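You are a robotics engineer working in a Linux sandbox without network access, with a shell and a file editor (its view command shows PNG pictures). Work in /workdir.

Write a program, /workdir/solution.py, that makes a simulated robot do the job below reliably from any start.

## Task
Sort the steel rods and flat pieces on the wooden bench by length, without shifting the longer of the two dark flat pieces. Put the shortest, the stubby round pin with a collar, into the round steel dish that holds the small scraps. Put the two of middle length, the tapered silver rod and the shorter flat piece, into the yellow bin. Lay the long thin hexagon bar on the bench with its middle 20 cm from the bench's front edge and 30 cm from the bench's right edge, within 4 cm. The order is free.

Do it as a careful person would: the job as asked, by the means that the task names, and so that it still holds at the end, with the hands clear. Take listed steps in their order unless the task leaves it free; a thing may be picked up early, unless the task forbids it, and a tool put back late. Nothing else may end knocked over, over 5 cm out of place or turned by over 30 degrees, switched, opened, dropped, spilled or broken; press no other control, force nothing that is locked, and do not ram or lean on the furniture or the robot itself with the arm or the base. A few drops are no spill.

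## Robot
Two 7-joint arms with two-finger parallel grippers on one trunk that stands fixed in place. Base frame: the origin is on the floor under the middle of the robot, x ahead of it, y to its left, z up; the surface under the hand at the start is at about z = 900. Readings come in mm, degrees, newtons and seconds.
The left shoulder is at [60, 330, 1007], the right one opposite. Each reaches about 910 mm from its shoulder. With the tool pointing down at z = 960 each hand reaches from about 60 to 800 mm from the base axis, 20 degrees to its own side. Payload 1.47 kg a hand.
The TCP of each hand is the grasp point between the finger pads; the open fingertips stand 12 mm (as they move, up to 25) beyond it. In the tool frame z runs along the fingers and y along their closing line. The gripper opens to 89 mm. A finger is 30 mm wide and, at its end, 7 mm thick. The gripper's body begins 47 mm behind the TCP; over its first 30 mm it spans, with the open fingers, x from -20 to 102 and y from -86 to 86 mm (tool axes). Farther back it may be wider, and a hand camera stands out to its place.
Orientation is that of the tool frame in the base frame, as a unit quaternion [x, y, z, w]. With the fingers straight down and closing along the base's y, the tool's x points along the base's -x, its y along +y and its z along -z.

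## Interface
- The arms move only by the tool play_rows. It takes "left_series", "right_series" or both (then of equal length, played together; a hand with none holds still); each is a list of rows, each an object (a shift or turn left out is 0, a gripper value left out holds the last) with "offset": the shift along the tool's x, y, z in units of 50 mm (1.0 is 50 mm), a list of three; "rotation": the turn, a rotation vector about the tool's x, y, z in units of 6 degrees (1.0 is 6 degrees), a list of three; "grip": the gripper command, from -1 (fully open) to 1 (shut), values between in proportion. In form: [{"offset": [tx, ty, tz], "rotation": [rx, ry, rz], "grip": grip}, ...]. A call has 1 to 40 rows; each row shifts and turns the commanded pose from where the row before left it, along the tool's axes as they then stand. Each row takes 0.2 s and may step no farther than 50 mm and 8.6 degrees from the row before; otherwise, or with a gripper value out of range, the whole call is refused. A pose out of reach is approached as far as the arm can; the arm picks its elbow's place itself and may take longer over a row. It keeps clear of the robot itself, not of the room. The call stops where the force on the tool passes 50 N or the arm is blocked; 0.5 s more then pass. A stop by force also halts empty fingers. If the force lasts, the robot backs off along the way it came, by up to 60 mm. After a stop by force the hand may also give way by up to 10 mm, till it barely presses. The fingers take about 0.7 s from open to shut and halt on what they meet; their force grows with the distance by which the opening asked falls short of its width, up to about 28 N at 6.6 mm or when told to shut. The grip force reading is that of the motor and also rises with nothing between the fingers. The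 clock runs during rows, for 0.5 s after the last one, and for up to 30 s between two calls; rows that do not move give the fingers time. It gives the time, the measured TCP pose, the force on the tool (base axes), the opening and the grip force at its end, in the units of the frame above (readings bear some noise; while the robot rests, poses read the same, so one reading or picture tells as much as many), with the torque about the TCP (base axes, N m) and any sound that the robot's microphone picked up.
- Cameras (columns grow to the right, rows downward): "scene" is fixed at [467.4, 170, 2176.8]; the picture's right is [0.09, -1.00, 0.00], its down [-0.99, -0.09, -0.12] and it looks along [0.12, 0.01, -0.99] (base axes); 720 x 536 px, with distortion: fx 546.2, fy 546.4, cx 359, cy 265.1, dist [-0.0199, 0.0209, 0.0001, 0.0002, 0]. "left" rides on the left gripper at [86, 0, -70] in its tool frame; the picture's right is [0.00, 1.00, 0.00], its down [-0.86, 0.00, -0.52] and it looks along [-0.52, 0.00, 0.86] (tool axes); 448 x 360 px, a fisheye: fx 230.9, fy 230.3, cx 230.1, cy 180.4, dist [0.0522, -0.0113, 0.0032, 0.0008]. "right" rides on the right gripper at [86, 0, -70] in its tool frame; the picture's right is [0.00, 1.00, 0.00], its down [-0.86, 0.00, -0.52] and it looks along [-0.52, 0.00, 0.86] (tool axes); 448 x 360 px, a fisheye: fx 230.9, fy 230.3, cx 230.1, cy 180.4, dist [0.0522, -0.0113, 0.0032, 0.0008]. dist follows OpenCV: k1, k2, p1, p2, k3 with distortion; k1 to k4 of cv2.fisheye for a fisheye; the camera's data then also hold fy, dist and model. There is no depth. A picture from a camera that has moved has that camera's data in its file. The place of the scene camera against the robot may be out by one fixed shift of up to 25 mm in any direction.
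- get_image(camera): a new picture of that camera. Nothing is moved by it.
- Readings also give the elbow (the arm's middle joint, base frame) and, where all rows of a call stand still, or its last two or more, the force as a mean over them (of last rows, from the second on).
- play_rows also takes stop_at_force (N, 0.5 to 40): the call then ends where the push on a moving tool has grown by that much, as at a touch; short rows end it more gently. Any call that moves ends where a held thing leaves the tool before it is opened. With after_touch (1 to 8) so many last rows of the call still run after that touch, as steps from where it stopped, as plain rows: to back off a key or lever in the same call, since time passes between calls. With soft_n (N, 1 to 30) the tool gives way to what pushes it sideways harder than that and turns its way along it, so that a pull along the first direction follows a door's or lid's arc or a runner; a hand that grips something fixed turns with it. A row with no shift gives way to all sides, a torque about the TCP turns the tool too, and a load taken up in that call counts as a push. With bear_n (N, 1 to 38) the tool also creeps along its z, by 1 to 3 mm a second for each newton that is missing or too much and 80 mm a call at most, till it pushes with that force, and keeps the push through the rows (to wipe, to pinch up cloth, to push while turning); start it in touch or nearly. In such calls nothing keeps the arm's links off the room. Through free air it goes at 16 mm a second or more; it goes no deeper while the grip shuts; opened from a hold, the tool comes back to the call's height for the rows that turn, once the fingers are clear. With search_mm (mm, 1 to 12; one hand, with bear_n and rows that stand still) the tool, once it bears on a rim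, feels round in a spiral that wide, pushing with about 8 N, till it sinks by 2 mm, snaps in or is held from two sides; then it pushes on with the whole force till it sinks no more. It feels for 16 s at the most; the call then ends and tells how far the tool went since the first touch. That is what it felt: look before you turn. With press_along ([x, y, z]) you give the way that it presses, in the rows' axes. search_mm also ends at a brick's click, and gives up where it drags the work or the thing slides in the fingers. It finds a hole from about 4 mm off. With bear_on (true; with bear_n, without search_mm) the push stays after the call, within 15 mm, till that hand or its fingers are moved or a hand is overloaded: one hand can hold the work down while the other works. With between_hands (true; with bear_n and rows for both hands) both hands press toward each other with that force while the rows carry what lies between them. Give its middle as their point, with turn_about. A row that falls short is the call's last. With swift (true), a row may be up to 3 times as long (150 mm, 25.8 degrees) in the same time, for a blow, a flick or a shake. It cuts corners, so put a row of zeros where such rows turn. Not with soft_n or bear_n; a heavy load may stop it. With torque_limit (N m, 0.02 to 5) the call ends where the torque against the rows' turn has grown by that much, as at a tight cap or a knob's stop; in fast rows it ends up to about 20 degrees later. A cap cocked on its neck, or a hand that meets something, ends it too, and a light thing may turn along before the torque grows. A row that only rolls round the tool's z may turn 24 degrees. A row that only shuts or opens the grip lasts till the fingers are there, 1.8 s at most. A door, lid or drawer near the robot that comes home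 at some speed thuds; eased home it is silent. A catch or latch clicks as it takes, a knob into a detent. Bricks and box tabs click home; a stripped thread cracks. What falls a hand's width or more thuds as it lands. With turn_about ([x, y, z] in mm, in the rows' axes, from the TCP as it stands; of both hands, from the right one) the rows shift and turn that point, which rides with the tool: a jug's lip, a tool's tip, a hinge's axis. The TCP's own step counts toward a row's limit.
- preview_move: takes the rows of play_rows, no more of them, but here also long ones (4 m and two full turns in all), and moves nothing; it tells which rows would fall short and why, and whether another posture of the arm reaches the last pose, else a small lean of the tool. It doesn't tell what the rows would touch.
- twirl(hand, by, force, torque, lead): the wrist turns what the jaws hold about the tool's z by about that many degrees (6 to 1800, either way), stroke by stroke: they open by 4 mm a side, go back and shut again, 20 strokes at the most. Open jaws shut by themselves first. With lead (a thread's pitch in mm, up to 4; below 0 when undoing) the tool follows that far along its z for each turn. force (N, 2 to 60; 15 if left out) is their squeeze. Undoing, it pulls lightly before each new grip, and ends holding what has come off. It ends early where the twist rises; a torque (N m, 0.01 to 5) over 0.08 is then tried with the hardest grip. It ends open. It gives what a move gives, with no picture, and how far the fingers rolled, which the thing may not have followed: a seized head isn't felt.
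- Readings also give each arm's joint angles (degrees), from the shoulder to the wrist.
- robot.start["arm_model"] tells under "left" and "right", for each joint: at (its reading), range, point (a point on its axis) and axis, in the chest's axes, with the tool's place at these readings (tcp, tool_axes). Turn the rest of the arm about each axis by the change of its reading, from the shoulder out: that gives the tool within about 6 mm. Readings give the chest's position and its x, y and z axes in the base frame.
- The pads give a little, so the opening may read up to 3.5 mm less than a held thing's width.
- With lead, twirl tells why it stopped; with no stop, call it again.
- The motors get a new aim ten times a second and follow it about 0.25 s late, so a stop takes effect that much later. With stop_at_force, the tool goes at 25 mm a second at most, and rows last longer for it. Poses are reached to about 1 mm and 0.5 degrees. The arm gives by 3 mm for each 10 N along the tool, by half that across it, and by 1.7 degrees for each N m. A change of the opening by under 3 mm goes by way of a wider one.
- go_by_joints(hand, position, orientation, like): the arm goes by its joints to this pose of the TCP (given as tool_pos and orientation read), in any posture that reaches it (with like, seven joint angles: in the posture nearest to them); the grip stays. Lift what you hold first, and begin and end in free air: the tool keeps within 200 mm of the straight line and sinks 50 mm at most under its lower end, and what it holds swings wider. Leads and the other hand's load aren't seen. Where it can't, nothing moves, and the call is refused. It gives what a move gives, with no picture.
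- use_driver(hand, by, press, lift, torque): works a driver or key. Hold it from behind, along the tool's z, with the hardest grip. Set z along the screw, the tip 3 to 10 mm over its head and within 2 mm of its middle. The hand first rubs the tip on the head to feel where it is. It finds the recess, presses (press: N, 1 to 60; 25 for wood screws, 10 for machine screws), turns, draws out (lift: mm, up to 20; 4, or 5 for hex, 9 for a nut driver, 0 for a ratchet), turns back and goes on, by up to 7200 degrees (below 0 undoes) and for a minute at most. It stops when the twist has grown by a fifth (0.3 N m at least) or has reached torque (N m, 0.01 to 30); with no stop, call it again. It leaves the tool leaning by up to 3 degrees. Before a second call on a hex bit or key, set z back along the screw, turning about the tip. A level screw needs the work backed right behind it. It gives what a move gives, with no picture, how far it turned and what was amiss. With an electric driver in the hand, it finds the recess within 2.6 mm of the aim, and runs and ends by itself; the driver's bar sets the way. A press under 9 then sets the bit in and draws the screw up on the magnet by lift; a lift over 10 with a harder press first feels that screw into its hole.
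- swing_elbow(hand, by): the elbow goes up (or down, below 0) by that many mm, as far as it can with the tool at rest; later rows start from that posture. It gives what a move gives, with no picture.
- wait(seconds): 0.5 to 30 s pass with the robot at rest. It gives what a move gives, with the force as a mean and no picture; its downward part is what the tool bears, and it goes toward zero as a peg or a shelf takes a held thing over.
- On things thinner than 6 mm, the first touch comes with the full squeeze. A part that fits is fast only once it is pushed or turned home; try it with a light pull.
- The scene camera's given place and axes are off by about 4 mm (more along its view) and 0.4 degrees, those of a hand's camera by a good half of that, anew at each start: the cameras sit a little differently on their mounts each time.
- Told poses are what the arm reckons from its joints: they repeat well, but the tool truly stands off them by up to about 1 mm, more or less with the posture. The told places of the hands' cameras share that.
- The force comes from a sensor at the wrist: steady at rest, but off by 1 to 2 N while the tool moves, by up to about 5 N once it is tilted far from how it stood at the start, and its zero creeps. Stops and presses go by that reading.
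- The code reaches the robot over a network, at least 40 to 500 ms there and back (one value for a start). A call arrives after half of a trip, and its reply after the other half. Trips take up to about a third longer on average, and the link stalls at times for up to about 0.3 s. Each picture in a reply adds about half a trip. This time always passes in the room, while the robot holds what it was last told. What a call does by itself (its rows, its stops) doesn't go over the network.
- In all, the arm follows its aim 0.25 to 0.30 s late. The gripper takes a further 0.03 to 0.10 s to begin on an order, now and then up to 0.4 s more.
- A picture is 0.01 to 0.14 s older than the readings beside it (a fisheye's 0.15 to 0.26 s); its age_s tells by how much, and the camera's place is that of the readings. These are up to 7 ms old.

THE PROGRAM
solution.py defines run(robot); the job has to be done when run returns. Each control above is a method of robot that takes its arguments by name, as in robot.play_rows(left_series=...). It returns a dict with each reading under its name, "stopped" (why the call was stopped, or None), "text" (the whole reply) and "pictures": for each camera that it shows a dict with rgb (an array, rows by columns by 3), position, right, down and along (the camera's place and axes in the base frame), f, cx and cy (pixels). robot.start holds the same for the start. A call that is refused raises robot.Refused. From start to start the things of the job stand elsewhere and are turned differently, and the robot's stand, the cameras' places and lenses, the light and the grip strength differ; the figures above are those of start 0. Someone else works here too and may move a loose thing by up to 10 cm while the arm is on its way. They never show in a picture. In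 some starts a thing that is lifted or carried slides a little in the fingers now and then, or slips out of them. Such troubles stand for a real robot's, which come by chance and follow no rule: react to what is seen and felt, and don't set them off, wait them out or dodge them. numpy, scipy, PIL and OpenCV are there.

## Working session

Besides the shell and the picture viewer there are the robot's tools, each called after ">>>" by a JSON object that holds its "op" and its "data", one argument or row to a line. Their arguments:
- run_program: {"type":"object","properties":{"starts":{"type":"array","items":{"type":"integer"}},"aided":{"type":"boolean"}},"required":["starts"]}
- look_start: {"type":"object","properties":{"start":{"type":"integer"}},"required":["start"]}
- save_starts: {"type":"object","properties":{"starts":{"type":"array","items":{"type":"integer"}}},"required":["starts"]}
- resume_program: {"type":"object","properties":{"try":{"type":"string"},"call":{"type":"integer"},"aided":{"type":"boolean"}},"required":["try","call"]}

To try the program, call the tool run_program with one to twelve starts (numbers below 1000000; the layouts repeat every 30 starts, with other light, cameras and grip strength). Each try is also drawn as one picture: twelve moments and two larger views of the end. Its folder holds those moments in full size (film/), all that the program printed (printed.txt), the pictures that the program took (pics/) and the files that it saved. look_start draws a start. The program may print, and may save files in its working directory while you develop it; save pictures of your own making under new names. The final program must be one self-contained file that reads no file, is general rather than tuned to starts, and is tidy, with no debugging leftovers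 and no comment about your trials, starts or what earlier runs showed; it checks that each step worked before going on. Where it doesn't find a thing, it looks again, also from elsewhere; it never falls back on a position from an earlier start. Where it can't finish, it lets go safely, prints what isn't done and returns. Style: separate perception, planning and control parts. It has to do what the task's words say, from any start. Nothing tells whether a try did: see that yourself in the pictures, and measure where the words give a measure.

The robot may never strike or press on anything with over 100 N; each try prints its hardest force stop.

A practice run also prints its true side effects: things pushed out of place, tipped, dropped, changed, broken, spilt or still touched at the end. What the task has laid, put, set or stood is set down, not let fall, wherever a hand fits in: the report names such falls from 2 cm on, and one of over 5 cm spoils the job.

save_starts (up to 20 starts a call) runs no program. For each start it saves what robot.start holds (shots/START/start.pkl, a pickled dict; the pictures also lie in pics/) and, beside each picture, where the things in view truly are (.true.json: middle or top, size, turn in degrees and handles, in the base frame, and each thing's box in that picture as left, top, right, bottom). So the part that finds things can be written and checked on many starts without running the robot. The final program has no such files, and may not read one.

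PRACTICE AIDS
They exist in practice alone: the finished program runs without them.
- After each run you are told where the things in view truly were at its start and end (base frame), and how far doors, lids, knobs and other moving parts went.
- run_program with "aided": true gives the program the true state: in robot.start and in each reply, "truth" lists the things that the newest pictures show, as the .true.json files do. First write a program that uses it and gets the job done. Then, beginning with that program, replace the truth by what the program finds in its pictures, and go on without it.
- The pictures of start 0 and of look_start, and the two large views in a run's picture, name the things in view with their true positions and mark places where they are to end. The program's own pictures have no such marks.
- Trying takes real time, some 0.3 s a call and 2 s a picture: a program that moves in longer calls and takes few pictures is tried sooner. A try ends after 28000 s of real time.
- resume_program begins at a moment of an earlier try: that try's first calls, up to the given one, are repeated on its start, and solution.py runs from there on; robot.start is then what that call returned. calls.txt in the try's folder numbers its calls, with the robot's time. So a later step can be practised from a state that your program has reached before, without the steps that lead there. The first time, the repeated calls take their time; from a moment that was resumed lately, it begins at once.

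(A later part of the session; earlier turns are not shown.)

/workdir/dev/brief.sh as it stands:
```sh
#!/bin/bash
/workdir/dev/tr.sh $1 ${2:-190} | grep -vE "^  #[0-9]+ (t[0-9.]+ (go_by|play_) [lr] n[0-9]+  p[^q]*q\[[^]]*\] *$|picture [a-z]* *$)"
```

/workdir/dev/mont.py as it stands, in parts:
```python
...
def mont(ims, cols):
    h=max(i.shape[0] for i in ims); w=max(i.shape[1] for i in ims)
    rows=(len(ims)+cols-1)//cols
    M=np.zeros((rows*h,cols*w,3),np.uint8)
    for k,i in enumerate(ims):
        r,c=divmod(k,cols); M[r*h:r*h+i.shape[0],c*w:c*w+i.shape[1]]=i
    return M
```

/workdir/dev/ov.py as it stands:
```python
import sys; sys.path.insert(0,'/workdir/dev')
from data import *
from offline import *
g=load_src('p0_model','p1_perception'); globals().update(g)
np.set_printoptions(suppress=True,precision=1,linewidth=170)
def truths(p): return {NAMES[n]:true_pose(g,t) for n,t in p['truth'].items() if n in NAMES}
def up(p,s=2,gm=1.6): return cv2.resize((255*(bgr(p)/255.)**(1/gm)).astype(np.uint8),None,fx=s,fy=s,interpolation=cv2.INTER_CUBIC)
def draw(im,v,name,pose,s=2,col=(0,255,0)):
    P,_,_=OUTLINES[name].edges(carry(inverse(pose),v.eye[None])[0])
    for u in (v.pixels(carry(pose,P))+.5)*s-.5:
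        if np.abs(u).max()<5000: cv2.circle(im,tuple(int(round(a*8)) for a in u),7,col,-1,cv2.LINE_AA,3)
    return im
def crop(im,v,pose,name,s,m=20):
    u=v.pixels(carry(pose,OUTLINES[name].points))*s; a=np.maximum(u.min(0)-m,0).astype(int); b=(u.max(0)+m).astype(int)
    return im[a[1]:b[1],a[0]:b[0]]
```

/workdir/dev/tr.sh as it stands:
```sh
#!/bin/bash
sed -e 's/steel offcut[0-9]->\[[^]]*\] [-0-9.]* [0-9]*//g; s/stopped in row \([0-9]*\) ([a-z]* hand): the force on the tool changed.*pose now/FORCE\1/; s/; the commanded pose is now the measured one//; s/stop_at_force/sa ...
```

>>> {"op": "run_program", "data": {
  "starts": [71,63,70],
  "aided": true
}}

```text
start 71: the program ran to its end; ended at 398 s after 212 calls; force stops 0; side effects: none; picture: runs/027_start71/film.png
truly, at the start (base frame, mm): locating pin middle [711.0, 348.0, 955.0], turned -38.0 degrees; scrap dish middle [899.0, 243.0, 921.0], turned -83.0 degrees; drift pin middle [367.0, 291.0, 914.0], turned 93.0 degrees; offcut bin middle [595.0, 581.0, 962.0], turned -169.0 degrees; sawn flat bar middle [603.0, 59.0, 912.0], turned -90.0 degrees; hexagon bar middle [570.0, -90.0, 910.0], turned -180.0 degrees; fitting bench top top [675.0, 30.0, 900.0], turned -90.0 degrees; flat bar middle [570.0, 90.0, 904.0], turned -180.0 degrees
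truly, at the end (base frame, mm): locating pin middle [897.0, 243.0, 969.0], turned -33.0 degrees; scrap dish middle [899.0, 243.0, 921.0], turned -83.0 degrees; drift pin middle [603.0, 588.0, 928.0], turned 100.0 degrees; offcut bin middle [601.0, 581.0, 962.0], turned -169.0 degrees; sawn flat bar middle [603.0, 581.0, 909.0], turned 102.0 degrees; hexagon bar middle [546.0, -298.0, 910.0], turned -135.0 degrees; fitting bench top top [675.0, 30.0, 900.0], turned -90.0 degrees; flat bar middle [570.0, 90.0, 904.0], turned -180.0 degrees; vice jaw middle [355.0, 770.0, 970.0], slid to -0.0 (shut 0.0, open 80.0); vice screw bar middle [280.0, 770.0, 946.0], turned to -0.0 degrees (shut 0.0, open 200.0)
truly, parts that move: vice jaw slides from 0 (shut) to 80 (open) mm: -0 at the start, -0 to -0 on the way, -0 at the end; vice screw bar turns from 0 (shut) to 200 (open) degrees: -0 at the start, -0 to -0 on the way, -0 at the end
PLAN collared pin left final 2.77 tilt 40
PLAN shorter flat piece left final 4.28 tilt 0
PLAN tapered rod left final 1.65 tilt 0
PLAN hexagon bar right final 0.0 tilt 0
Looking again: the hexagon bar has slipped from the fingers.
PLAN hexagon bar right final 0.0 tilt 0
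Done: the collared pin is at its goal.
Done: the shorter flat piece is at its goal.
Done: the tapered rod is at its goal.
Done: the hexagon bar is at its goal.

start 63: the program ran to its end; ended at 387 s after 231 calls; force stops 0; side effects: none; picture: runs/027_start63/film.png
truly, at the start (base frame, mm): locating pin middle [549.0, 25.0, 955.0], turned -20.0 degrees; scrap dish middle [684.0, 210.0, 921.0], turned 81.0 degrees; drift pin middle [246.0, 254.0, 914.0], turned -71.0 degrees; offcut bin middle [343.0, 510.0, 962.0], turned 83.0 degrees; sawn flat bar middle [403.0, 59.0, 912.0], turned -90.0 degrees; hexagon bar middle [370.0, -90.0, 910.0], turned 180.0 degrees; fitting bench top top [475.0, 30.0, 900.0], turned -90.0 degrees; flat bar middle [370.0, 90.0, 904.0], turned 180.0 degrees; lid middle [650.0, -10.0, 1019.0], turned 180.0 degrees; tin of primer middle [650.0, -10.0, 958.0], turned 180.0 degrees; water jug middle [650.0, -210.0, 972.0], turned -150.0 degrees
truly, at the end (base frame, mm): locating pin middle [684.0, 210.0, 969.0], turned -31.0 degrees; scrap dish middle [684.0, 210.0, 921.0], turned 81.0 degrees; drift pin middle [347.0, 512.0, 928.0], turned -7.0 degrees; offcut bin middle [343.0, 511.0, 962.0], turned 83.0 degrees; sawn flat bar middle [344.0, 512.0, 909.0], turned -8.0 degrees; hexagon bar middle [353.0, -302.0, 910.0], turned 135.0 degrees; fitting bench top top [475.0, 30.0, 900.0], turned -90.0 degrees; flat bar middle [370.0, 90.0, 904.0], turned 180.0 degrees; vice jaw middle [155.0, 770.0, 970.0], slid to -0.0 (shut 0.0, open 80.0); vice screw bar middle [80.0, 770.0, 946.0], turned to -0.0 degrees (shut 0.0, open 200.0)
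truly, parts that move: vice jaw slides from 0 (shut) to 80 (open) mm: -0 at the start, -0 to -0 on the way, -0 at the end; vice screw bar turns from 0 (shut) to 200 (open) degrees: -0 at the start, -0 to -0 on the way, -0 at the end
PLAN collared pin right final 1.8 tilt 40
PLAN shorter flat piece left final 4.2 tilt 0
PLAN tapered rod left final 2.05 tilt 14
Looking again: the tapered rod has slipped from the fingers.
PLAN tapered rod left final 2.05 tilt 14
PLAN hexagon bar right final 0.0 tilt 0
Done: the collared pin is at its goal.
Done: the shorter flat piece is at its goal.
Done: the tapered rod is at its goal.
Done: the hexagon bar is at its goal.

start 70: the program ran to its end; ended at 324 s after 173 calls; force stops 0; side effects: none; picture: runs/027_start70/film.png
truly, at the start (base frame, mm): locating pin middle [696.0, 79.0, 955.0], turned -128.0 degrees; scrap dish middle [836.0, 103.0, 921.0], turned 83.0 degrees; drift pin middle [327.0, 221.0, 914.0], turned 101.0 degrees; offcut bin middle [532.0, 271.0, 962.0], turned 154.0 degrees; sawn flat bar middle [552.0, -91.0, 912.0], turned -90.0 degrees; hexagon bar middle [520.0, -240.0, 910.0], turned 180.0 degrees; fitting bench top top [625.0, -120.0, 900.0], turned -90.0 degrees; flat bar middle [520.0, -60.0, 904.0], turned 180.0 degrees
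truly, at the end (base frame, mm): locating pin middle [835.0, 103.0, 969.0], turned -148.0 degrees; scrap dish middle [836.0, 103.0, 921.0], turned 83.0 degrees; drift pin middle [536.0, 264.0, 928.0], turned 64.0 degrees; offcut bin middle [534.0, 268.0, 962.0], turned 155.0 degrees; sawn flat bar middle [536.0, 266.0, 909.0], turned 65.0 degrees; hexagon bar middle [500.0, -446.0, 910.0], turned -135.0 degrees; fitting bench top top [625.0, -120.0, 900.0], turned -90.0 degrees; flat bar middle [520.0, -60.0, 904.0], turned 180.0 degrees; vice jaw middle [305.0, 620.0, 970.0], slid to -0.0 (shut 0.0, open 80.0); vice screw bar middle [230.0, 620.0, 946.0], turned to -0.0 degrees (shut 0.0, open 200.0)
truly, parts that move: vice jaw slides from 0 (shut) to 80 (open) mm: -0 at the start, -0 to -0 on the way, -0 at the end; vice screw bar turns from 0 (shut) to 200 (open) degrees: -0 at the start, -0 to -0 on the way, -0 at the end
PLAN collared pin left final 1.87 tilt 40
PLAN shorter flat piece left final 4.04 tilt 0
PLAN tapered rod left final 2.12 tilt 14
PLAN hexagon bar right final 0.0 tilt 0
Done: the collared pin is at its goal.
Done: the shorter flat piece is at its goal.
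Done: the tapered rod is at its goal.
Done: the hexagon bar is at its goal.
```

```bash
cd /workdir; cat solution.py | head -5; cat runs/026_start71/printed.txt; awk '{printf "%s:%s:%s  ", $1,$2,substr($4,1,5)} NR%10==0{print ""}' runs/026_start71/calls.txt; ls runs/026_start71/pics | grep png | tr '\n' ' '; cat runs/026_start71/pics/007_left.json; cat dev/mont.py; cat dev/why.py; cat dev/seefit.py
```

```text
import sys
sys.path.insert(0,'/workdir/dev')
from shim import make
run=make()
Looking again: the collared pin has slipped from the fingers.
Looking again: the hexagon bar has slipped from the fingers.
Looking again: the collared pin has slipped from the fingers.
Not done: the collared pin was not seen at its goal.
Done: the shorter flat piece is at its goal.
Done: the tapered rod is at its goal.
Done: the hexagon bar is at its goal.
1:3.5:go_by  2:7.0:go_by  3:8.5:go_by  4:10.1:go_by  5:11.5:go_by  6:11.6:get_i  7:13.4:go_by  8:14.8:go_by  9:15.0:get_i  10:16.5:go_by  
11:18.0:go_by  12:19.5:go_by  13:20.9:go_by  14:21.1:get_i  15:22.7:go_by  16:24.2:go_by  17:24.4:get_i  18:26.9:go_by  19:28.4:go_by  20:28.5:get_i  
21:30.9:go_by  22:32.1:go_by  23:32.3:get_i  24:34.2:go_by  25:34.4:get_i  26:36.0:go_by  27:36.1:get_i  28:38.6:go_by  29:40.1:go_by  30:41.9:go_by  
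31:44.4:go_by  32:44.6:get_i  33:47.0:go_by  34:48.4:go_by  35:48.5:get_i  36:51.2:go_by  37:51.3:get_i  38:52.9:go_by  39:53.1:get_i  40:73.9:go_by  
41:75.6:play_  42:76.9:play_  43:77.0:get_i  44:81.9:play_  45:82.0:get_i  46:83.5:play_  47:85.5:play_  48:85.7:get_i  49:88.5:play_  50:90.6:play_  
51:91.8:wait  52:93.6:play_  53:96.1:go_by  54:97.4:go_by  55:99.7:play_  56:99.9:get_i  57:102.2:go_by  58:103.5:go_by  59:103.6:get_i  60:105.9:go_by  
61:108.0:go_by  62:108.1:get_i  63:110.6:go_by  64:110.8:get_i  65:112.4:go_by  66:112.6:get_i  67:115.1:go_by  68:115.3:get_i  69:117.0:go_by  70:118.7:go_by  
71:120.3:go_by  72:122.6:go_by  73:122.7:get_i  74:125.1:go_by  75:126.5:go_by  76:126.7:get_i  77:129.3:go_by  78:129.4:get_i  79:131.2:go_by  80:131.3:get_i  
81:133.7:go_by  82:135.1:go_by  83:135.3:get_i  84:155.2:go_by  85:156.7:go_by  86:159.1:go_by  87:161.0:go_by  88:163.4:go_by  89:165.5:play_  90:165.6:get_i  
91:169.7:play_  92:170.0:get_i  93:171.7:play_  94:173.6:play_  95:173.8:get_i  96:177.2:play_  97:180.3:play_  98:181.6:go_by  99:184.9:play_  100:188.2:play_  
101:189.4:go_by  102:190.9:play_  103:191.1:get_i  104:192.1:play_  105:200.0:play_  106:202.2:play_  107:203.3:wait  108:204.2:play_  109:205.1:play_  110:206.2:wait  
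111:208.4:play_  112:209.3:play_  113:213.6:play_  114:213.8:get_i  115:216.8:go_by  116:218.3:go_by  117:219.8:go_by  118:220.9:play_  119:221.0:get_i  120:224.9:play_  
121:225.1:get_i  122:226.8:play_  123:228.7:play_  124:228.8:get_i  125:230.6:play_  126:232.3:play_  127:235.2:play_  128:237.9:play_  129:239.2:go_by  130:240.4:play_  
131:240.6:get_i  132:241.7:play_  133:247.0:play_  134:250.6:play_  135:251.7:wait  136:252.6:play_  137:253.8:wait  138:255.3:play_  139:256.4:play_  140:259.4:play_  
141:259.5:get_i  142:263.0:go_by  143:264.5:go_by  144:266.0:go_by  145:268.5:go_by  146:270.9:go_by  147:273.0:play_  148:273.1:get_i  149:277.0:play_  150:277.1:get_i  
151:279.2:play_  152:281.1:play_  153:281.3:get_i  154:285.0:play_  155:286.1:wait  156:287.2:play_  157:289.1:go_by  158:290.6:play_  159:290.7:get_i  160:292.4:go_by  
161:294.5:go_by  162:294.7:get_i  163:296.6:go_by  164:296.8:get_i  165:298.5:go_by  166:298.7:get_i  167:300.9:go_by  168:302.1:go_by  169:302.3:get_i  170:303.9:go_by  
171:304.0:get_i  172:306.0:go_by  173:307.7:go_by  174:307.8:get_i  175:309.5:go_by  176:311.8:go_by  177:314.1:go_by  178:316.6:go_by  179:319.1:go_by  180:320.4:play_  
181:320.5:get_i  182:322.9:go_by  183:324.2:go_by  184:324.3:get_i  185:326.2:go_by  186:326.4:get_i  187:328.1:go_by  188:328.2:get_i  189:330.7:go_by  190:333.0:go_by  
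191:333.2:get_i  192:334.8:go_by  193:336.2:go_by  194:336.3:get_i  195:339.0:go_by  196:339.1:get_i  197:362.6:go_by  198:364.3:go_by  199:366.7:go_by  200:369.0:go_by  
201:371.0:play_  202:371.2:get_i  203:375.0:play_  204:375.2:get_i  205:376.8:play_  206:378.9:play_  207:379.1:get_i  208:381.0:play_  209:381.2:get_i  210:383.7:play_  
211:386.5:play_  212:387.7:wait  213:388.6:play_  214:389.4:play_  215:390.6:wait  216:393.0:play_  217:394.0:play_  218:395.9:play_  219:396.0:get_i  220:398.2:go_by  
221:399.5:play_  222:399.6:get_i  223:401.9:go_by  224:403.4:go_by  225:403.6:get_i  226:405.4:go_by  227:405.6:get_i  228:407.3:go_by  229:407.4:get_i  230:409.0:go_by  
231:410.6:go_by  232:410.8:get_i  233:412.4:go_by  234:413.8:go_by  235:416.1:go_by  236:418.6:go_by  237:421.1:go_by  238:421.2:get_i  239:422.6:go_by  240:424.7:go_by  
241:424.9:get_i  242:426.5:go_by  243:428.6:go_by  244:428.7:get_i  245:430.5:go_by  246:430.7:get_i  247:432.4:go_by  248:432.6:get_i  249:435.1:go_by  250:435.3:get_i  
251:454.1:go_by  252:455.3:play_  253:455.4:get_i  254:459.6:play_  255:459.8:get_i  256:461.4:play_  257:463.4:play_  258:464.6:wait  259:465.7:play_  260:468.3:go_by  
261:469.7:go_by  262:472.0:play_  263:472.2:get_i  264:473.8:go_by  265:475.9:go_by  266:476.1:get_i  267:477.7:go_by  268:479.0:go_by  269:479.1:get_i  270:481.6:go_by  
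271:481.8:get_i  272:484.2:go_by  273:485.5:go_by  274:487.1:play_  275:487.3:get_i  276:489.0:go_by  277:491.1:go_by  278:491.3:get_i  279:493.9:go_by  280:495.7:go_by  
281:498.3:go_by  282:500.1:go_by  283:500.3:get_i  284:502.6:go_by  285:503.9:go_by  286:504.1:get_i  287:506.4:go_by  288:507.7:go_by  289:507.8:get_i  290:509.5:go_by  
291:509.6:get_i  292:511.2:go_by  293:512.7:go_by  294:514.4:play_  295:514.5:get_i  296:539.7:go_by  297:542.0:go_by  298:542.2:get_i  299:543.6:go_by  300:544.9:go_by  
301:545.1:get_i  302:546.9:go_by  303:547.0:get_i  304:548.8:go_by  305:549.0:get_i  306:550.7:go_by  307:552.1:go_by  308:553.8:play_  309:553.9:get_i  310:555.7:go_by  
311:558.0:go_by  312:559.4:go_by  313:562.0:go_by  314:563.9:go_by  315:564.1:get_i  316:566.4:go_by  317:567.8:go_by  318:567.9:get_i  319:569.6:go_by  320:571.0:go_by  
321:571.2:get_i  322:573.1:go_by  323:573.3:get_i  324:575.9:go_by  325:576.1:get_i  326:578.4:go_by  327:579.7:go_by  328:579.8:get_i  329:604.2:go_by  330:605.5:go_by  
331:605.6:get_i  332:608.0:go_by  333:609.3:go_by  334:609.5:get_i  335:611.5:go_by  336:611.6:get_i  337:613.3:go_by  338:613.5:get_i  339:615.3:go_by  340:615.5:get_i  
341:617.8:go_by  342:619.0:go_by  343:619.2:get_i  344:621.7:go_by  345:623.4:go_by  346:625.8:go_by  347:627.6:go_by  348:627.9:get_i  349:630.2:go_by  350:631.4:go_by  
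351:631.6:get_i  352:633.4:go_by  353:633.6:get_i  354:635.2:go_by  355:635.4:get_i  356:637.8:go_by  357:639.1:go_by  358:641.0:play_  359:641.1:get_i  360:664.1:go_by  
361:666.4:go_by  362:666.6:get_i  363:668.2:go_by  364:669.5:go_by  365:669.6:get_i  366:671.2:go_by  367:672.5:go_by  368:672.6:get_i  369:674.3:go_by  370:674.5:get_i  
371:676.0:go_by  372:677.5:go_by  373:679.1:play_  374:679.3:get_i  375:681.0:go_by  376:683.2:go_by  377:684.8:go_by  378:687.3:go_by  379:688.9:go_by  380:689.0:get_i  
381:691.4:go_by  382:692.9:go_by  383:693.0:get_i  384:695.3:go_by  385:696.6:go_by  386:696.8:get_i  387:698.5:go_by  388:698.6:get_i  389:700.5:go_by  390:700.6:get_i  
391:702.9:go_by  392:704.4:go_by  393:704.5:get_i  394:730.9:go_by  395:732.6:go_by  000_left.png 000_right.png 000_scene.png 007_left.png 011_left.png 017_right.png 020_right.png 024_right.png 028_right.png 030_right.png 032_right.png 039_left.png 042_left.png 045_left.png 047_left.png 052_left.png 055_left.png 058_left.png 069_left.png 072_left.png 076_left.png 078_left.png 081_left.png 083_left.png 089_right.png 093_right.png 095_right.png 097_right.png 101_right.png 110_left.png 112_left.png 115_left.png 125_left.png 138_left.png 143_left.png 146_left.png 149_left.png 157_left.png 168_left.png 176_right.png 178_right.png 182_right.png 188_right.png 192_right.png 194_right.png 196_right.png 199_right.png 201_right.png 204_right.png 212_left.png 215_left.png 217_left.png 219_left.png 223_left.png 226_left.png 228_left.png 235_right.png 237_right.png 240_right.png 242_right.png 253_right.png 256_right.png 259_right.png 262_right.png 264_right.png 267_right.png 273_left.png 276_left.png 280_left.png 282_left.png 284_left.png 286_left.png 290_left.png 292_left.png 300_left.png 303_left.png 307_left.png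 309_left.png 313_left.png 316_left.png 321_right.png 324_right.png 328_right.png 330_right.png 334_right.png 338_right.png 341_right.png 343_right.png 345_right.png 349_right.png 355_left.png 358_left.png 362_left.png 364_left.png 366_left.png 369_left.png 373_left.png 376_left.png 378_left.png 380_left.png 382_left.png 385_left.png 390_right.png 393_right.png 395_right.png 397_right.png 402_right.png 405_right.png 408_right.png 412_right.png 414_right.png 418_right.png 424_left.png 427_left.png 430_left.png 432_left.png 434_left.png 437_left.png {"position": [401.4, 150.7, 1299.3], "right": [-0.211, -0.9775, 0.0018], "down": [-0.9714, 0.2099, 0.1116], "along": [-0.1095, 0.0218, -0.9937], "f": 230.9, "cx": 230.1, "cy": 180.4, "fy": 230.3, "dist": [0.0522, -0.0113, 0.0032, 0.0008], "model": "fisheye", "age_s": 0.216}import cv2, numpy as np, sys
def mont(ims, cols):
    h=max(i.shape[0] for i in ims); w=max(i.shape[1] for i in ims)
    rows=(len(ims)+cols-1)//cols
    M=np.zeros((rows*h,cols*w,3),np.uint8)
    for k,i in enumerate(ims):
        r,c=divmod(k,cols); M[r*h:r*h+i.shape[0],c*w:c*w+i.shape[1]]=i
    return M
import sys; sys.path.insert(0,'/workdir/dev')
from offline import *; import numpy as np, pickle
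from scipy import ndimage
np.set_printoptions(suppress=True,precision=1,linewidth=170)
g=load_src('p0_model','p1_perception','p2_plan'); globals().update(g)
def layout(r,i):
    e=pickle.load(open(f'/workdir/runs/{r}/log.pkl','rb'))[i]; L=Layout(); L.corner=e['corner']; L.poses=dict(e['after'])
    if e['clutter'] is not None: L.clutter=(L.corner,10.,ndimage.distance_transform_edt(~e['clutter'])*10-5)
    return L,e
if __name__=='__main__':
    L,e=layout(sys.argv[1],int(sys.argv[2])); d=start(int(sys.argv[1].split('start')[1])%30); arms={h:Arm(d,h) for h in SIDES}; P=Planner(arms,L)
    lab,n=ndimage.label(e['clutter'])
    for s in ndimage.find_objects(lab): print('clutter',[(L.corner[k]+10*s[k].start,L.corner[k]+10*s[k].stop) for k in range(3)])
    for clutter in (L.clutter,None):
      L.clutter=clutter
      for side in SIDES:
        gs=P.grasps(side,PIN); print(side,len(gs),[ (round(x.cost,1),round(np.degrees(np.arccos(-x.tool[2,2]))),x.load.width) for x in gs[:12]])
        seen={}
        for x in P.standing_pin_grasps(side):
            k=x.load.hold.round(2).tobytes()
            if k in seen: continue
            ok=any(y.load.hold.round(2).tobytes()==k for y in gs)
            pl=P.placing(side,x.load); seen[k]=pl
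            opts=[np.array(p)@inverse(x.load.hold) for p,c in P.dish_paths(side,x.load)][::2]
            info=[]
            for p in opts:
                j,good=arms[side].solve(p); info.append((good.all(),j[:,3].min(),P.room(side,p,j,x.load.width,x.load,touching=True).min(axis=0)))
            b=max(info,key=lambda i:(i[0],i[2].min()))
            print('  ',round(np.degrees(np.arccos(-x.tool[2,2]))),x.load.width,x.tool[2,3]-900,'graspable',ok,None if pl is None else round(pl.cost,1),b)
"""seefit.py RUN INDEX NAME: repeats a logged look and shows the fitted outline (green) and the truth (red) in each view."""
import sys; sys.path.insert(0,'/workdir/dev')
from ov import *
from collections import namedtuple
Load=namedtuple('Load','name hold width')
fits=[]; _fit=g['fit']
def spy_fit(*a,**k):
    m=_fit(*a,**k); fits.append((a[0],m)); return m
g['fit']=spy_fit
def redo(r,i,lg=None):
    lg=lg or log(r); e=lg[i]; L=Layout(); S=Sight(L)
    vs=[View(*a) for a in e['views']]; S.mount_errors=e['mount']; S.adjust(vs)
    L.corner=e['corner']; L.poses=dict(e['before']); fits.clear()
    T={}
    for a in e['views']: T.update(truths(a[0]))
    args=[Load(*x) if isinstance(x,tuple) else x for x in e['args']]
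    res=getattr(S,e['what'])(vs if e['what'] in('survey','find_bench') else vs[0],*args)
    return e,L,S,vs,T,res
if __name__=='__main__':
    r,i,n=sys.argv[1],int(sys.argv[2]),globals()[sys.argv[3]]
    e,L,S,vs,T,res=redo(r,i)
    print(e['what'],[ (t['name'],t['centre'],t['yaw'],t['tilt']) for a in e['views'] for k,t in a[0]['truth'].items() if NAMES.get(k)==n][:1])
    mine=vs[0].tool@res.hold if e['what']=='in_hand' else L.poses.get(n)
    ms=[m for o,m in fits if o is OUTLINES[n]]
    for m in sorted(ms,key=lambda m:-S.merit(m))[:8]+ms[-1:]: print(middle_of(n,m.pose),f'{bearing(long_axis(n,m.pose)):.0f} up {long_axis(n,m.pose)[2]:.2f} sup {m.support:.2f} len {m.length:.0f}',S.possible(n,m.pose))
    ims=[]; s=4 if len(vs)>1 else 2
    for pose,col in ((mine,(0,255,0)),(T.get(n,e['before'].get(n)),None if len(vs)>1 else (0,0,255))):
        if pose is None: continue
        for v,a in zip(vs,e['views']):
            u=v.pixels(middle_of(n,pose)[None])[0]
            if len(vs)==1: ims.append(draw(up(a[0],2),v,n,pose,2,col))
            elif 20<u[0]<430 and 20<u[1]<340:
                im=up(a[0],s)
                if col: draw(im,v,n,pose,s,col)
                im=cv2.copyMakeBorder(im,200,200,200,200,0); c=(u*s).astype(int)+200
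                ims.append(im[c[1]-170:c[1]+170,c[0]-170:c[0]+170])
    cv2.imwrite('/workdir/v/fit.png',mont(ims,5 if len(vs)>1 else 2))
```

>>> {"op": "resume_program", "data": {
  "try": "026_start71",
  "call": 250,
  "aided": true
}}

```text
start 71: the program ran to its end; ended at 662 s after 129 calls; force stops 0; side effects: none; picture: runs/028_start71/film.png
truly, at the start (base frame, mm): locating pin middle [711.0, 348.0, 955.0], turned -38.0 degrees; scrap dish middle [899.0, 243.0, 921.0], turned -83.0 degrees; drift pin middle [367.0, 291.0, 914.0], turned 93.0 degrees; offcut bin middle [595.0, 581.0, 962.0], turned -169.0 degrees; sawn flat bar middle [603.0, 59.0, 912.0], turned -90.0 degrees; hexagon bar middle [570.0, -90.0, 910.0], turned -180.0 degrees; fitting bench top top [675.0, 30.0, 900.0], turned -90.0 degrees; flat bar middle [570.0, 90.0, 904.0], turned -180.0 degrees
truly, at the end (base frame, mm): locating pin middle [904.0, 247.0, 934.0], turned -99.0 degrees; scrap dish middle [900.0, 243.0, 921.0], turned -83.0 degrees; drift pin middle [602.0, 587.0, 928.0], turned 101.0 degrees; offcut bin middle [599.0, 581.0, 962.0], turned -169.0 degrees; sawn flat bar middle [602.0, 581.0, 909.0], turned 102.0 degrees; hexagon bar middle [545.0, -299.0, 910.0], turned 135.0 degrees; fitting bench top top [675.0, 30.0, 900.0], turned -90.0 degrees; flat bar middle [570.0, 90.0, 904.0], turned -180.0 degrees; vice jaw middle [355.0, 770.0, 970.0], slid to -0.0 (shut 0.0, open 80.0); vice screw bar middle [280.0, 770.0, 946.0], turned to -0.0 degrees (shut 0.0, open 200.0)
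truly, parts that move: vice jaw slides from 0 (shut) to 80 (open) mm: -0 at the start, -0 to -0 on the way, -0 at the end; vice screw bar turns from 0 (shut) to 200 (open) degrees: -0 at the start, -0 to -0 on the way, -0 at the end; right fitting bench drawer slides from 0 (shut) to 415 (open) mm: 0 at the start, 0 to 0 on the way, 0 at the end; left fitting bench drawer slides from 0 (shut) to 415 (open) mm: 0 at the start, 0 to 0 on the way, 0 at the end
PLAN collared pin left final 5.08 tilt 38
Looking again: the collared pin is not where it was.
PLAN collared pin left final 3.9 tilt 38
Done: the collared pin is at its goal.
Done: the shorter flat piece is at its goal.
Done: the tapered rod is at its goal.
Done: the hexagon bar is at its goal.
```

```bash
cd /workdir; python - <<'E'
import sys; sys.path.insert(0,'dev')
from mont import mont; import cv2
P='runs/026_start71/pics/'
names=['052_left','055_left','058_left','284_left','286_left','290_left','292_left','303_left','307_left']
cv2.imwrite('v/m.png',mont([cv2.imread(P+n+'.png') for n in names],3))
E
```

```text
(no output)
```

View /workdir/v/m.png

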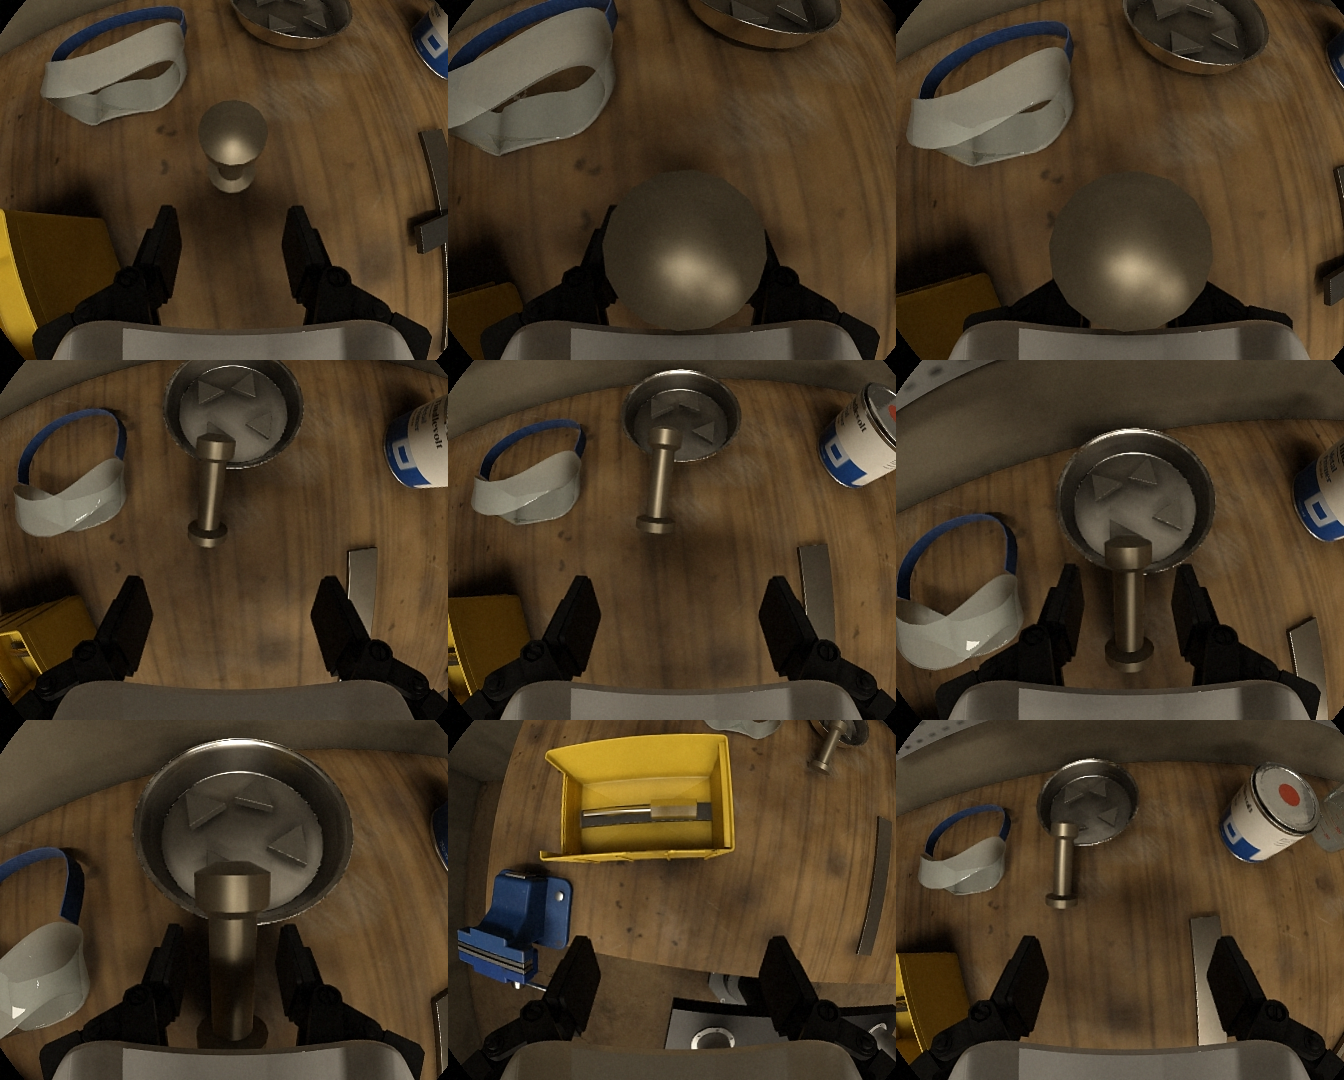

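```bash
cd /workdir; dev/brief.sh 028_start71 170 | head -70
```

```text
    [0] find_bench 0.2s [ 346.5 -599.5  900. ]
    [1] survey 17.6s 12 views; MISSING []
        yellow  [602. 579. 963.] 101/0 s0.74 err[ 3.6 -3.7  0.2]
        longer  [571.  91. 904.] -0/0 s0.64 err[0.8 1.  0. ]
        scrap d [901. 243. 921.] 0/0 s0.52 err[ 1.  -0.3 -0. ]
        hexagon [ 544. -298.  910.] 135/0 s0.58 err[-1.   1.3 -0.5]
        shorter [601. 584. 909.] 100/0 s0.57 err[-0.6  2.9  0. ]
        tapered [602. 586. 926.] 102/1 s0.72 err[ 0.1 -0.6 -2.4]
        collare [808. 282. 920.] -7/92 s0.46 err[  2.5   7.7 -22.8]
PLAN collared pin left final 5.08 tilt 38
    [2] confirm 0.3s False collare [808. 282. 920.] -7/92 s0.37 err[  2.5   7.7 -22.8]
Looking again: the collared pin is not where it was.
    [3] survey 18.1s 11 views; MISSING []
        yellow  [601. 582. 963.] 101/0 s0.71 err[ 2.9 -0.8  0.2]
        longer  [571.  91. 904.] -0/0 s0.68 err[1.  0.8 0. ]
        scrap d [900. 243. 921.] 0/0 s0.65 err[-0.3 -0.4 -0. ]
        hexagon [ 545. -298.  910.] 135/0 s0.59 err[-0.4  1.4 -0.5]
        shorter [603. 584. 909.] 101/0 s0.65 err[1.3 3.2 0. ]
        tapered [603. 588. 925.] 102/0 s0.71 err[ 0.6  1.3 -3.1]
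        collare [806. 283. 920.] -8/92 s0.39 err[ -0.    8.9 -22.8]
PLAN collared pin left final 3.9 tilt 38
    [4] confirm 0.2s False collare [806. 283. 920.] -8/92 s0.35 err[ -0.    8.9 -22.8]
  #85 t586.9 play_ l n14 {'saf': 4.0} p[801.2, 284.4, 932.2] w50.8 F[2.1, -0.2, -0.9] q[  2  34   2  92   8  16 -11] 
    [5] confirm 0.2s False collare [806. 283. 920.] -8/92 s0.26 err[ -0.    8.9 -22.8]
  #87 t588.6 play_ l n1  p[800.9, 283.9, 932.1] w23.1 F[1.7, -0.3, -0.7] q[  2  34   2  92   8  16 -11]  locating pin->[807, 284, 942] -66.0 66
  #88 t591.2 play_ l n6  p[801.4, 284.1, 972.6] w23.5 F[1.8, -0.2, -5] q[  2  32   1  89   7  22 -10]  locating pin->[810, 283, 946] -63.0 65
    [6] in_hand 0.5s [-46.2   0.  -22.5] was [-46.2   0.  -22.5] collare [806. 283. 960.] -8/92 s0.59 err[-4.3  0.1 14.2]
    weight 4.20 lever [ 9.5 -2.4] expected [ 4.6 -0.7]
  #90 t594.0 play_ l n2  p[780.4, 254.1, 989.2] w23.5 F[1.8, -0.1, -4.9] q[ 9 27 -3 94  3 21 -2]  locating pin->[789, 254, 963] -61.0 65
    [7] in_hand 0.5s [-46.2   0.  -22.5] was [-46.2   0.  -22.5] collare [785. 254. 977.] -6/92 s0.53 err[-4.2 -0.7 13.8]
    [8] in_place 0.0s True scrap d [900. 242. 921.] 0/0 s0.72 err[-0.4 -0.7 -0. ]
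  #93 t601.8 play_ l n27 {'saf': 4.0} p[894.7, 242.1, 967.4] w22.9 F[1.6, -0.1, -3.7] q[ 7 58 -3 46  3 39 -1]  locating pin->[903, 242, 936] -103.0 95 
  #94 t603.4 play_ l n29 {'saf': 2.5} p[894.9, 242.3, 965.2] w22.9 F[2.7, -0.1, -2.2] q[ 7 58 -3 46  3 38 -1] FORCE5 li
  #95 t604.5 wait l n0  p[894.9, 242.4, 965.2] w22.9 F[2.2, -0.2, -2.9] q[ 7 58 -3 46  3 38 -1] 
    touch 18.5
  #97 t606.5 wait l n0  p[894.9, 242.5, 965.2] w22.9 F[2.4, -0.2, -1.1] q[ 7 58 -3 46  3 38 -1] 
  #99 t609.1 play_ l n1  p[895, 242.7, 963.9] w38.4 F[2.1, -0.4, -0.8] q[ 7 58 -3 46  3 38 -1]  locating pin->[904, 247, 934] -99.0 92
    [9] confirm 0.3s True collare [897. 245. 953.] -8/92 s0.46 err[-6.6 -2.6 18.5]
    [10] survey 14.4s 8 views; MISSING []
        yellow  [602. 580. 963.] 101/0 s0.75 err[ 3.6 -3.3  0.2]
        longer  [571.  91. 904.] -0/0 s0.69 err[0.9 1.  0. ]
        scrap d [902. 242. 921.] 0/0 s0.60 err[ 1.8 -1.4 -0. ]
        hexagon [ 545. -298.  910.] 135/0 s0.67 err[-0.3  0.9 -0.5]
        shorter [605. 580. 909.] 101/0 s0.71 err[ 2.6 -0.6  0. ]
        tapered [602. 586. 926.] 102/0 s0.64 err[ 0.4 -1.1 -2.1]
        collare [903. 246. 934.] -6/92 s0.51 err[-0.9 -1.4  0. ]
Done: the collared pin is at its goal.
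Done: the shorter flat piece is at its goal.
Done: the tapered rod is at its goal.
Done: the hexagon bar is at its goal.
```

>>> {"op": "resume_program", "data": {
  "try": "026_start71",
  "call": 260,
  "aided": true
}}

```text
start 71: the program ran to its end; ended at 878 s after 223 calls; force stops 0; side effects: none; picture: runs/029_start71/film.png
truly, at the start (base frame, mm): locating pin middle [711.0, 348.0, 955.0], turned -38.0 degrees; scrap dish middle [899.0, 243.0, 921.0], turned -83.0 degrees; drift pin middle [367.0, 291.0, 914.0], turned 93.0 degrees; offcut bin middle [595.0, 581.0, 962.0], turned -169.0 degrees; sawn flat bar middle [603.0, 59.0, 912.0], turned -90.0 degrees; hexagon bar middle [570.0, -90.0, 910.0], turned -180.0 degrees; fitting bench top top [675.0, 30.0, 900.0], turned -90.0 degrees; flat bar middle [570.0, 90.0, 904.0], turned -180.0 degrees
truly, at the end (base frame, mm): locating pin middle [899.0, 242.0, 969.0], turned -72.0 degrees; scrap dish middle [900.0, 243.0, 921.0], turned -83.0 degrees; drift pin middle [602.0, 587.0, 928.0], turned 101.0 degrees; offcut bin middle [599.0, 581.0, 962.0], turned -169.0 degrees; sawn flat bar middle [602.0, 581.0, 909.0], turned 102.0 degrees; hexagon bar middle [545.0, -299.0, 910.0], turned 135.0 degrees; fitting bench top top [675.0, 30.0, 900.0], turned -90.0 degrees; flat bar middle [570.0, 90.0, 904.0], turned -180.0 degrees; vice jaw middle [355.0, 770.0, 970.0], slid to -0.0 (shut 0.0, open 80.0); vice screw bar middle [280.0, 770.0, 946.0], turned to -0.0 degrees (shut 0.0, open 200.0)
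truly, parts that move: vice jaw slides from 0 (shut) to 80 (open) mm: -0 at the start, -0 to -0 on the way, -0 at the end; vice screw bar turns from 0 (shut) to 200 (open) degrees: -0 at the start, -0 to -0 on the way, -0 at the end
PLAN collared pin left final 7.11 tilt 52
Looking again: the scrap dish is not where it was.
PLAN collared pin left final 3.02 tilt 46
Looking again: the scrap dish is not where it was.
PLAN collared pin left final 1.88 tilt 45
Done: the collared pin is at its goal.
Done: the shorter flat piece is at its goal.
Done: the tapered rod is at its goal.
Done: the hexagon bar is at its goal.
```

```bash
cd /workdir; dev/brief.sh 029_start71 170 | grep -vE "^        (yellow|longer|hexagon|shorter|tapered)" | head -90; export OMP_NUM_THREADS=1; python dev/seefit.py 028_start71 1 PIN
```

```text
    [0] find_bench 0.2s [ 349.5 -599.5  900. ]
    [1] survey 19.9s 12 views; MISSING []
        scrap d [903. 241. 921.] 0/0 s0.46 err[ 3.3 -2.  -0. ]
        collare [805. 285. 939.] 162/112 s0.46 err[-1.1  9.5 -3.5]
PLAN collared pin left final 7.11 tilt 52
    [2] confirm 0.2s True collare [801. 277. 939.] 162/112 s0.47 err[-4.4  1.3 -3.6]
  #45 t554.2 play_ l n15 {'saf': 4.0} p[795.7, 278.9, 954.2] w50.8 F[2.7, 0.4, -1.4] q[ -2  32  11  95  61   5 -72] 
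    [3] confirm 0.2s True collare [805. 275. 939.] 162/112 s0.47 err[-1.2 -0.8 -4. ]
  #48 t557.8 play_ l n6  p[795.7, 277.8, 993.6] w23.5 F[2.8, 0.1, -5.8] q[  2  28   4  95  54  10 -62]  locating pin->[806, 275, 982] -68.0 65
    [4] in_hand 0.8s [39.4 -0.  40.6] was [39.4 -0.  40.6] collare [801. 276. 979.] 162/112 s0.46 err[-4.7  0.6 -2.8]
    weight 4.30 lever [16.3 -0. ] expected [ 5.  -1.6]
  #50 t561.8 play_ l n10  p[791.3, 233.4, 1004.2] w23.5 F[1.9, 0.6, -6] q[ 10  27  -3  94  30  16 -72]  locating pin->[801, 232, 992] -58.0 79
  #51 t564.7 play_ l n11  p[778.8, 202.7, 1005.6] w23.5 F[2, 0, -5.4] q[ 21  27 -12  93   6  20 -85]  locating pin->[789, 204, 993] 62.0 108
  #53 t568.7 play_ l n11  p[772.6, 196.9, 1014.4] w23.5 F[2.8, -0.9, -4.9] q[ 19  25  -8  93 -35  24 -86]  locating pin->[784, 201, 1004] 58.0 142
  #54 t571.6 play_ l n11  p[779.6, 199, 1046] w23.5 F[3.7, -1.1, -5] q[ 29  25 -18  93 -68  24 -91]  locating pin->[793, 204, 1040] 46.0 177
  #56 t574.0 play_ l n2  p[779.7, 198.6, 1010.6] w23.5 F[3.7, -1.1, -4.5] q[ 16  27  -2  93 -80  28 -82]  locating pin->[793, 203, 1004] 46.0 177
    [5] in_hand 0.9s [39.4 -0.  40.6] was [39.4 -0.  40.6] collare [ 795.  204. 1011.] 38/0 s0.35 err[1.6 0.7 6.2]
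    [6] in_place 0.0s False scrap d [903. 241. 921.] 0/0 s0.35 err[ 3.3 -2.  -0. ]
Looking again: the scrap dish is not where it was.
  #58 t577.7 play_ l n2  p[779.9, 197.9, 1046.3] w23.5 F[3.5, -0.8, -5.2] q[ 15  24   0  92 -75  30 -89]  locating pin->[794, 203, 1040] 46.0 177
  #59 t580.2 play_ l n9  p[767.9, 189.1, 1035.8] w23.5 F[2.4, -1.2, -4.3] q[ 14  30   7  78 -45  51 -89]  locating pin->[778, 196, 1025] 69.0 154
  #60 t582.9 play_ l n10  p[694.5, 80.6, 1004.3] w23.5 F[0.7, 0.2, -4.5] q[ 13  37  18  62 -17  73 -87]  locating pin->[698, 83, 989] 97.0 122
  #62 t587.0 play_ l n11  p[570.5, -80.2, 1050.3] w23.5 F[-1.1, 2.1, -6.5] q[ 19  43  18  49  19  90 -91]  locating pin->[567, -86, 1033] 172.0 76
  #64 t590.0 play_ l n4  p[569.5, -80.3, 980.9] w23.5 F[-1.4, 2.1, -6] q[  26   40    3   63   30   81 -100]  locating pin->[566, -86, 964] 172.0 76
    [7] in_hand 0.8s [39.4 -0.  40.6] was [39.4 -0.  40.6] collare [569. -81. 965.] 57/92 s0.32 err[2.9 5.5 1.3]
  #67 t595.4 play_ l n7 {'saf': 4.0} p[569.6, -80.8, 950.8] w23.5 F[-1.1, 1.7, -4.9] q[  26   40    3   67   30   77 -102] FORCE7 li locating pin->[566, -86, 934] 171.0 7
  #68 t596.5 wait l n0  p[569.6, -80.8, 950.8] w23.5 F[-1.2, 2.3, -5.3] q[  26   40    3   67   30   77 -102] 
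  #69 t597.8 play_ l n3  p[568.9, -79.8, 980.4] w23.5 F[-1.1, 2.1, -6.3] q[  26   40    4   63   30   81 -101]  locating pin->[565, -86, 964] 172.0 76
  #70 t600.9 play_ l n27 {'saf': 2.5} p[569, -80.1, 951] w23.5 F[-1, 1.9, -4.9] q[  26   40    4   67   30   77 -103] FORCE12 l locating pin->[565, -86, 934] 171.0 76
  #71 t602.0 wait l n0  p[569, -80.1, 951] w23.5 F[-1.1, 2.1, -5.4] q[  26   40    4   67   30   77 -103] 
  #73 t604.1 wait l n0  p[569.2, -79.7, 950.9] w23.5 F[-1.8, 1, -2.1] q[  26   40    4   67   30   77 -103] 
  #74 t606.4 play_ l n1  p[569.3, -79.7, 950.9] w27.3 F[-1.3, 1.9, -1.6] q[  26   40    4   67   30   78 -103]  locating pin->[564, -88, 920] 142.0 92
    [8] survey 17.3s 11 views; MISSING []
        scrap d [902. 243. 921.] 0/0 s0.63 err[ 2.  -0.5 -0. ]
        collare [565. -87. 920.] -123/92 s0.59 err[0.6 1.6 0. ]
PLAN collared pin left final 3.02 tilt 46
    [9] confirm 0.2s True collare [566. -88. 920.] -124/92 s0.49 err[ 1.6 -0.1 -0.1]
  #119 t688.3 play_ l n14 {'saf': 4.0} p[558.6, -93.3, 935.4] w39.3 F[2.6, -1.7, 0.5] q[ 56  44  -1  67 -45  82 129] 
    [10] confirm 0.3s True collare [566. -89. 920.] -123/92 s0.43 err[ 2.  -0.9 -0.4]
  #122 t691.8 play_ l n6  p[559, -92.8, 975] w23.9 F[2.6, -1.5, -3.9] q[ 56  43  -2  64 -45  85 125]  locating pin->[566, -88, 960] 142.0 92
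    [11] in_hand 0.7s [34.   0.3 54.3] was [34.   0.3 54.3] collare [566. -88. 959.] -124/92 s0.51 err[-0.2  0.2  0.1]
    weight 4.40 lever [ 4.5 11.4] expected [6.9 4.3]
  #124 t694.6 play_ l n4  p[558.1, -92.7, 1045.2] w23.9 F[2.7, -1.5, -4.1] q[ 57  43  -2  54 -44  93 118]  locating pin->[565, -88, 1030] 142.0 92
  #125 t698.2 play_ l n14  p[671.2, 13.7, 1009] w23.9 F[0.9, -0.1, -4.8] q[ 27  32   3  71 -10  62 128]  locating pin->[676, 8, 993] -125.0 47
  #126 t702.8 play_ l n19  p[779.7, 292.1, 1087.9] w23.5 F[2.7, 0.1, -5.9] q[  0  20   1  90  33  29 136]  locating pin->[796, 286, 1072] -67.0 1
  #127 t704.5 play_ l n4  p[779.9, 292.1, 1018.5] w23.5 F[2.4, 0.2, -6.2] q[ -5  24   8  96  38  20 128]  locating pin->[796, 286, 1003] -67.0 1
    [12] in_hand 0.6s [34.   0.3 54.3] was [34.   0.3 54.3] collare [ 795.  286. 1011.] -71/0 s0.47 err[-0.8 -0.1  8.6]
    [13] in_place 0.0s False scrap d [902. 243. 921.] 0/0 s0.34 err[ 2.  -0.5 -0. ]
Looking again: the scrap dish is not where it was.
  #129 t707.4 play_ l n2  p[781.2, 293.8, 1006.3] w23.5 F[2, 0.8, -5.7] q[-10  26  12  94  42  24 118]  locating pin->[797, 286, 991] -73.0 1
    [14] in_hand 0.7s [34.   0.3 54.3] was [34.   0.3 54.3] collare [ 795.  286. 1000.] -66/0 s0.53 err[-1.4  0.6  9.1]
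  #132 t713.7 play_ l n7 {'saf': 4.0} p[780.2, 292.1, 974.9] w23.5 F[2.3, 0.4, -6] q[ -1  28   2  95  54  24 109]  locating pin->[796, 284, 960] -73.0 1
  #133 t715.6 play_ l n23 {'saf': 2.5} p[780.8, 292.1, 970.4] w23.5 F[1.9, 0.7, -4.1] q[ -1  28   3  95  55  23 107] FORCE6 li locating pin->[796, 284, 955] -73.0 1
  #134 t716.7 wait l n0  p[780.1, 292.2, 970.4] w23.5 F[2.4, 0.5, -5] q[ -1  28   3  95  55  23 107] 
    touch 8.5
  #137 t719.8 wait l n0  p[780.3, 292.5, 970.4] w23.5 F[0.9, 0.7, 0.9] q[ -2  28   3  95  55  23 107] 
    [15] confirm 0.3s True collare [799. 285. 963.] -180/0 s0.44 err[4.  0.5 8.7]
    [16] survey 17.3s 11 views; MISSING []
        scrap d [900. 242. 921.] 0/0 s0.63 err[-0.4 -0.8 -0. ]
        collare [797. 284. 955.] -164/0 s0.55 err[ 1.7 -0.2  0. ]
PLAN collared pin left final 1.88 tilt 45
    [17] confirm 0.2s True collare [797. 284. 954.] -164/0 s0.68 err[ 1.6 -0.3 -0.3]
  #184 t804.7 play_ l n17 {'saf': 4.0} p[787.4, 286.8, 942.7] w58.0 F[2.6, 0, -1.4] q[  2  31   4  98  40  10 -48] 
    [18] confirm 0.1s True collare [797. 284. 954.] -164/0 s0.86 err[ 1.6 -0.3 -0.7]
  #187 t808.3 play_ l n6  p[787, 286.4, 982.1] w23.9 F[2.5, 0.2, -5.8] q[  5  27  -1  97  36  14 -43]  locating pin->[795, 284, 994] -73.0 0
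    [19] in_hand 0.6s [-23.3  -0.   37.5] was [-23.3  -0.   37.5] collare [797. 284. 994.] -98/0 s0.78 err[ 1.6 -0.3  0.1]
    weight 4.30 lever [16.3 -2.3] expected [ 9.6 -2.7]
  #189 t810.3 play_ l n2  p[777.5, 273.2, 999.4] w23.9 F[2.6, 0.1, -5.9] q[ 10  24  -5  99  32  14 -36]  locating pin->[786, 271, 1011] -72.0 0
    [20] in_hand 0.6s [-23.3  -0.   37.5] was [-23.3  -0.   37.5] collare [ 787.  271. 1011.] -39/0 s0.82 err[ 1.3 -0.2 -0.6]
    [21] in_place 0.0s True scrap d [900. 242. 921.] 0/0 s0.78 err[-0.3 -1.4 -0. ]
  #192 t818.7 play_ l n25 {'saf': 4.0} p[890.1, 244.4, 975.2] w23.9 F[2.6, 0.1, -5.7] q[ 10  51  -8  60  25  26 -25]  locating pin->[898, 243, 987] -72.0 0
  #193 t822.6 play_ l n27 {'saf': 2.5} p[890.2, 244.1, 956.8] w23.9 F[2.2, 0, -3.4] q[ 10  52  -8  61  26  24 -26] FORCE17 l locating pin->[899, 242, 969] -72.0 0
  #194 t823.8 wait l n0  p[890.2, 244, 956.8] w23.9 F[2.2, 0.2, -3.9] q[ 10  52  -8  61  26  24 -26] 
    touch -0.2
    [22] confirm 0.2s True collare [900. 242. 968.] -180/0 s0.55 err[ 1.2 -0.3 -0.3]
    [23] survey 14.1s 8 views; MISSING []
        scrap d [902. 240. 921.] 0/0 s0.54 err[ 1.8 -2.9 -0. ]
        collare [901. 239. 968.] -180/0 s0.52 err[ 1.6 -2.6 -0.3]
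Done: the collared pin is at its goal.
Done: the shorter flat piece is at its goal.
Done: the tapered rod is at its goal.
Done: the hexagon bar is at its goal.
survey [('locating pin', [806.0, 274.0, 943.0], -65.0, 65)]
[808.8 282.1 917.9] -7 up 0.01 sup 0.46 len 1101 True
[810.4 284.  938. ] -3 up 0.38 sup 0.46 len 982 True
[779.1 895.4 920.9] 177 up -0.04 sup 0.44 len 210 True
[567.5 471.  954.5] -46 up 1.00 sup 0.42 len 363 True
[735.9 894.6 920.8] 178 up -0.03 sup 0.37 len 238 True
[819.  278.3 935.7] -2 up -0.41 sup 0.38 len 932 True
[ 867.2 -606.7  920.5] -173 up -0.04 sup 0.31 len 260 False
[ 858.  -597.8  939. ] -166 up -0.38 sup 0.30 len 257 True
[897.9 241.4 939.3] -19 up -0.03 sup 0.25 len 746 True
```

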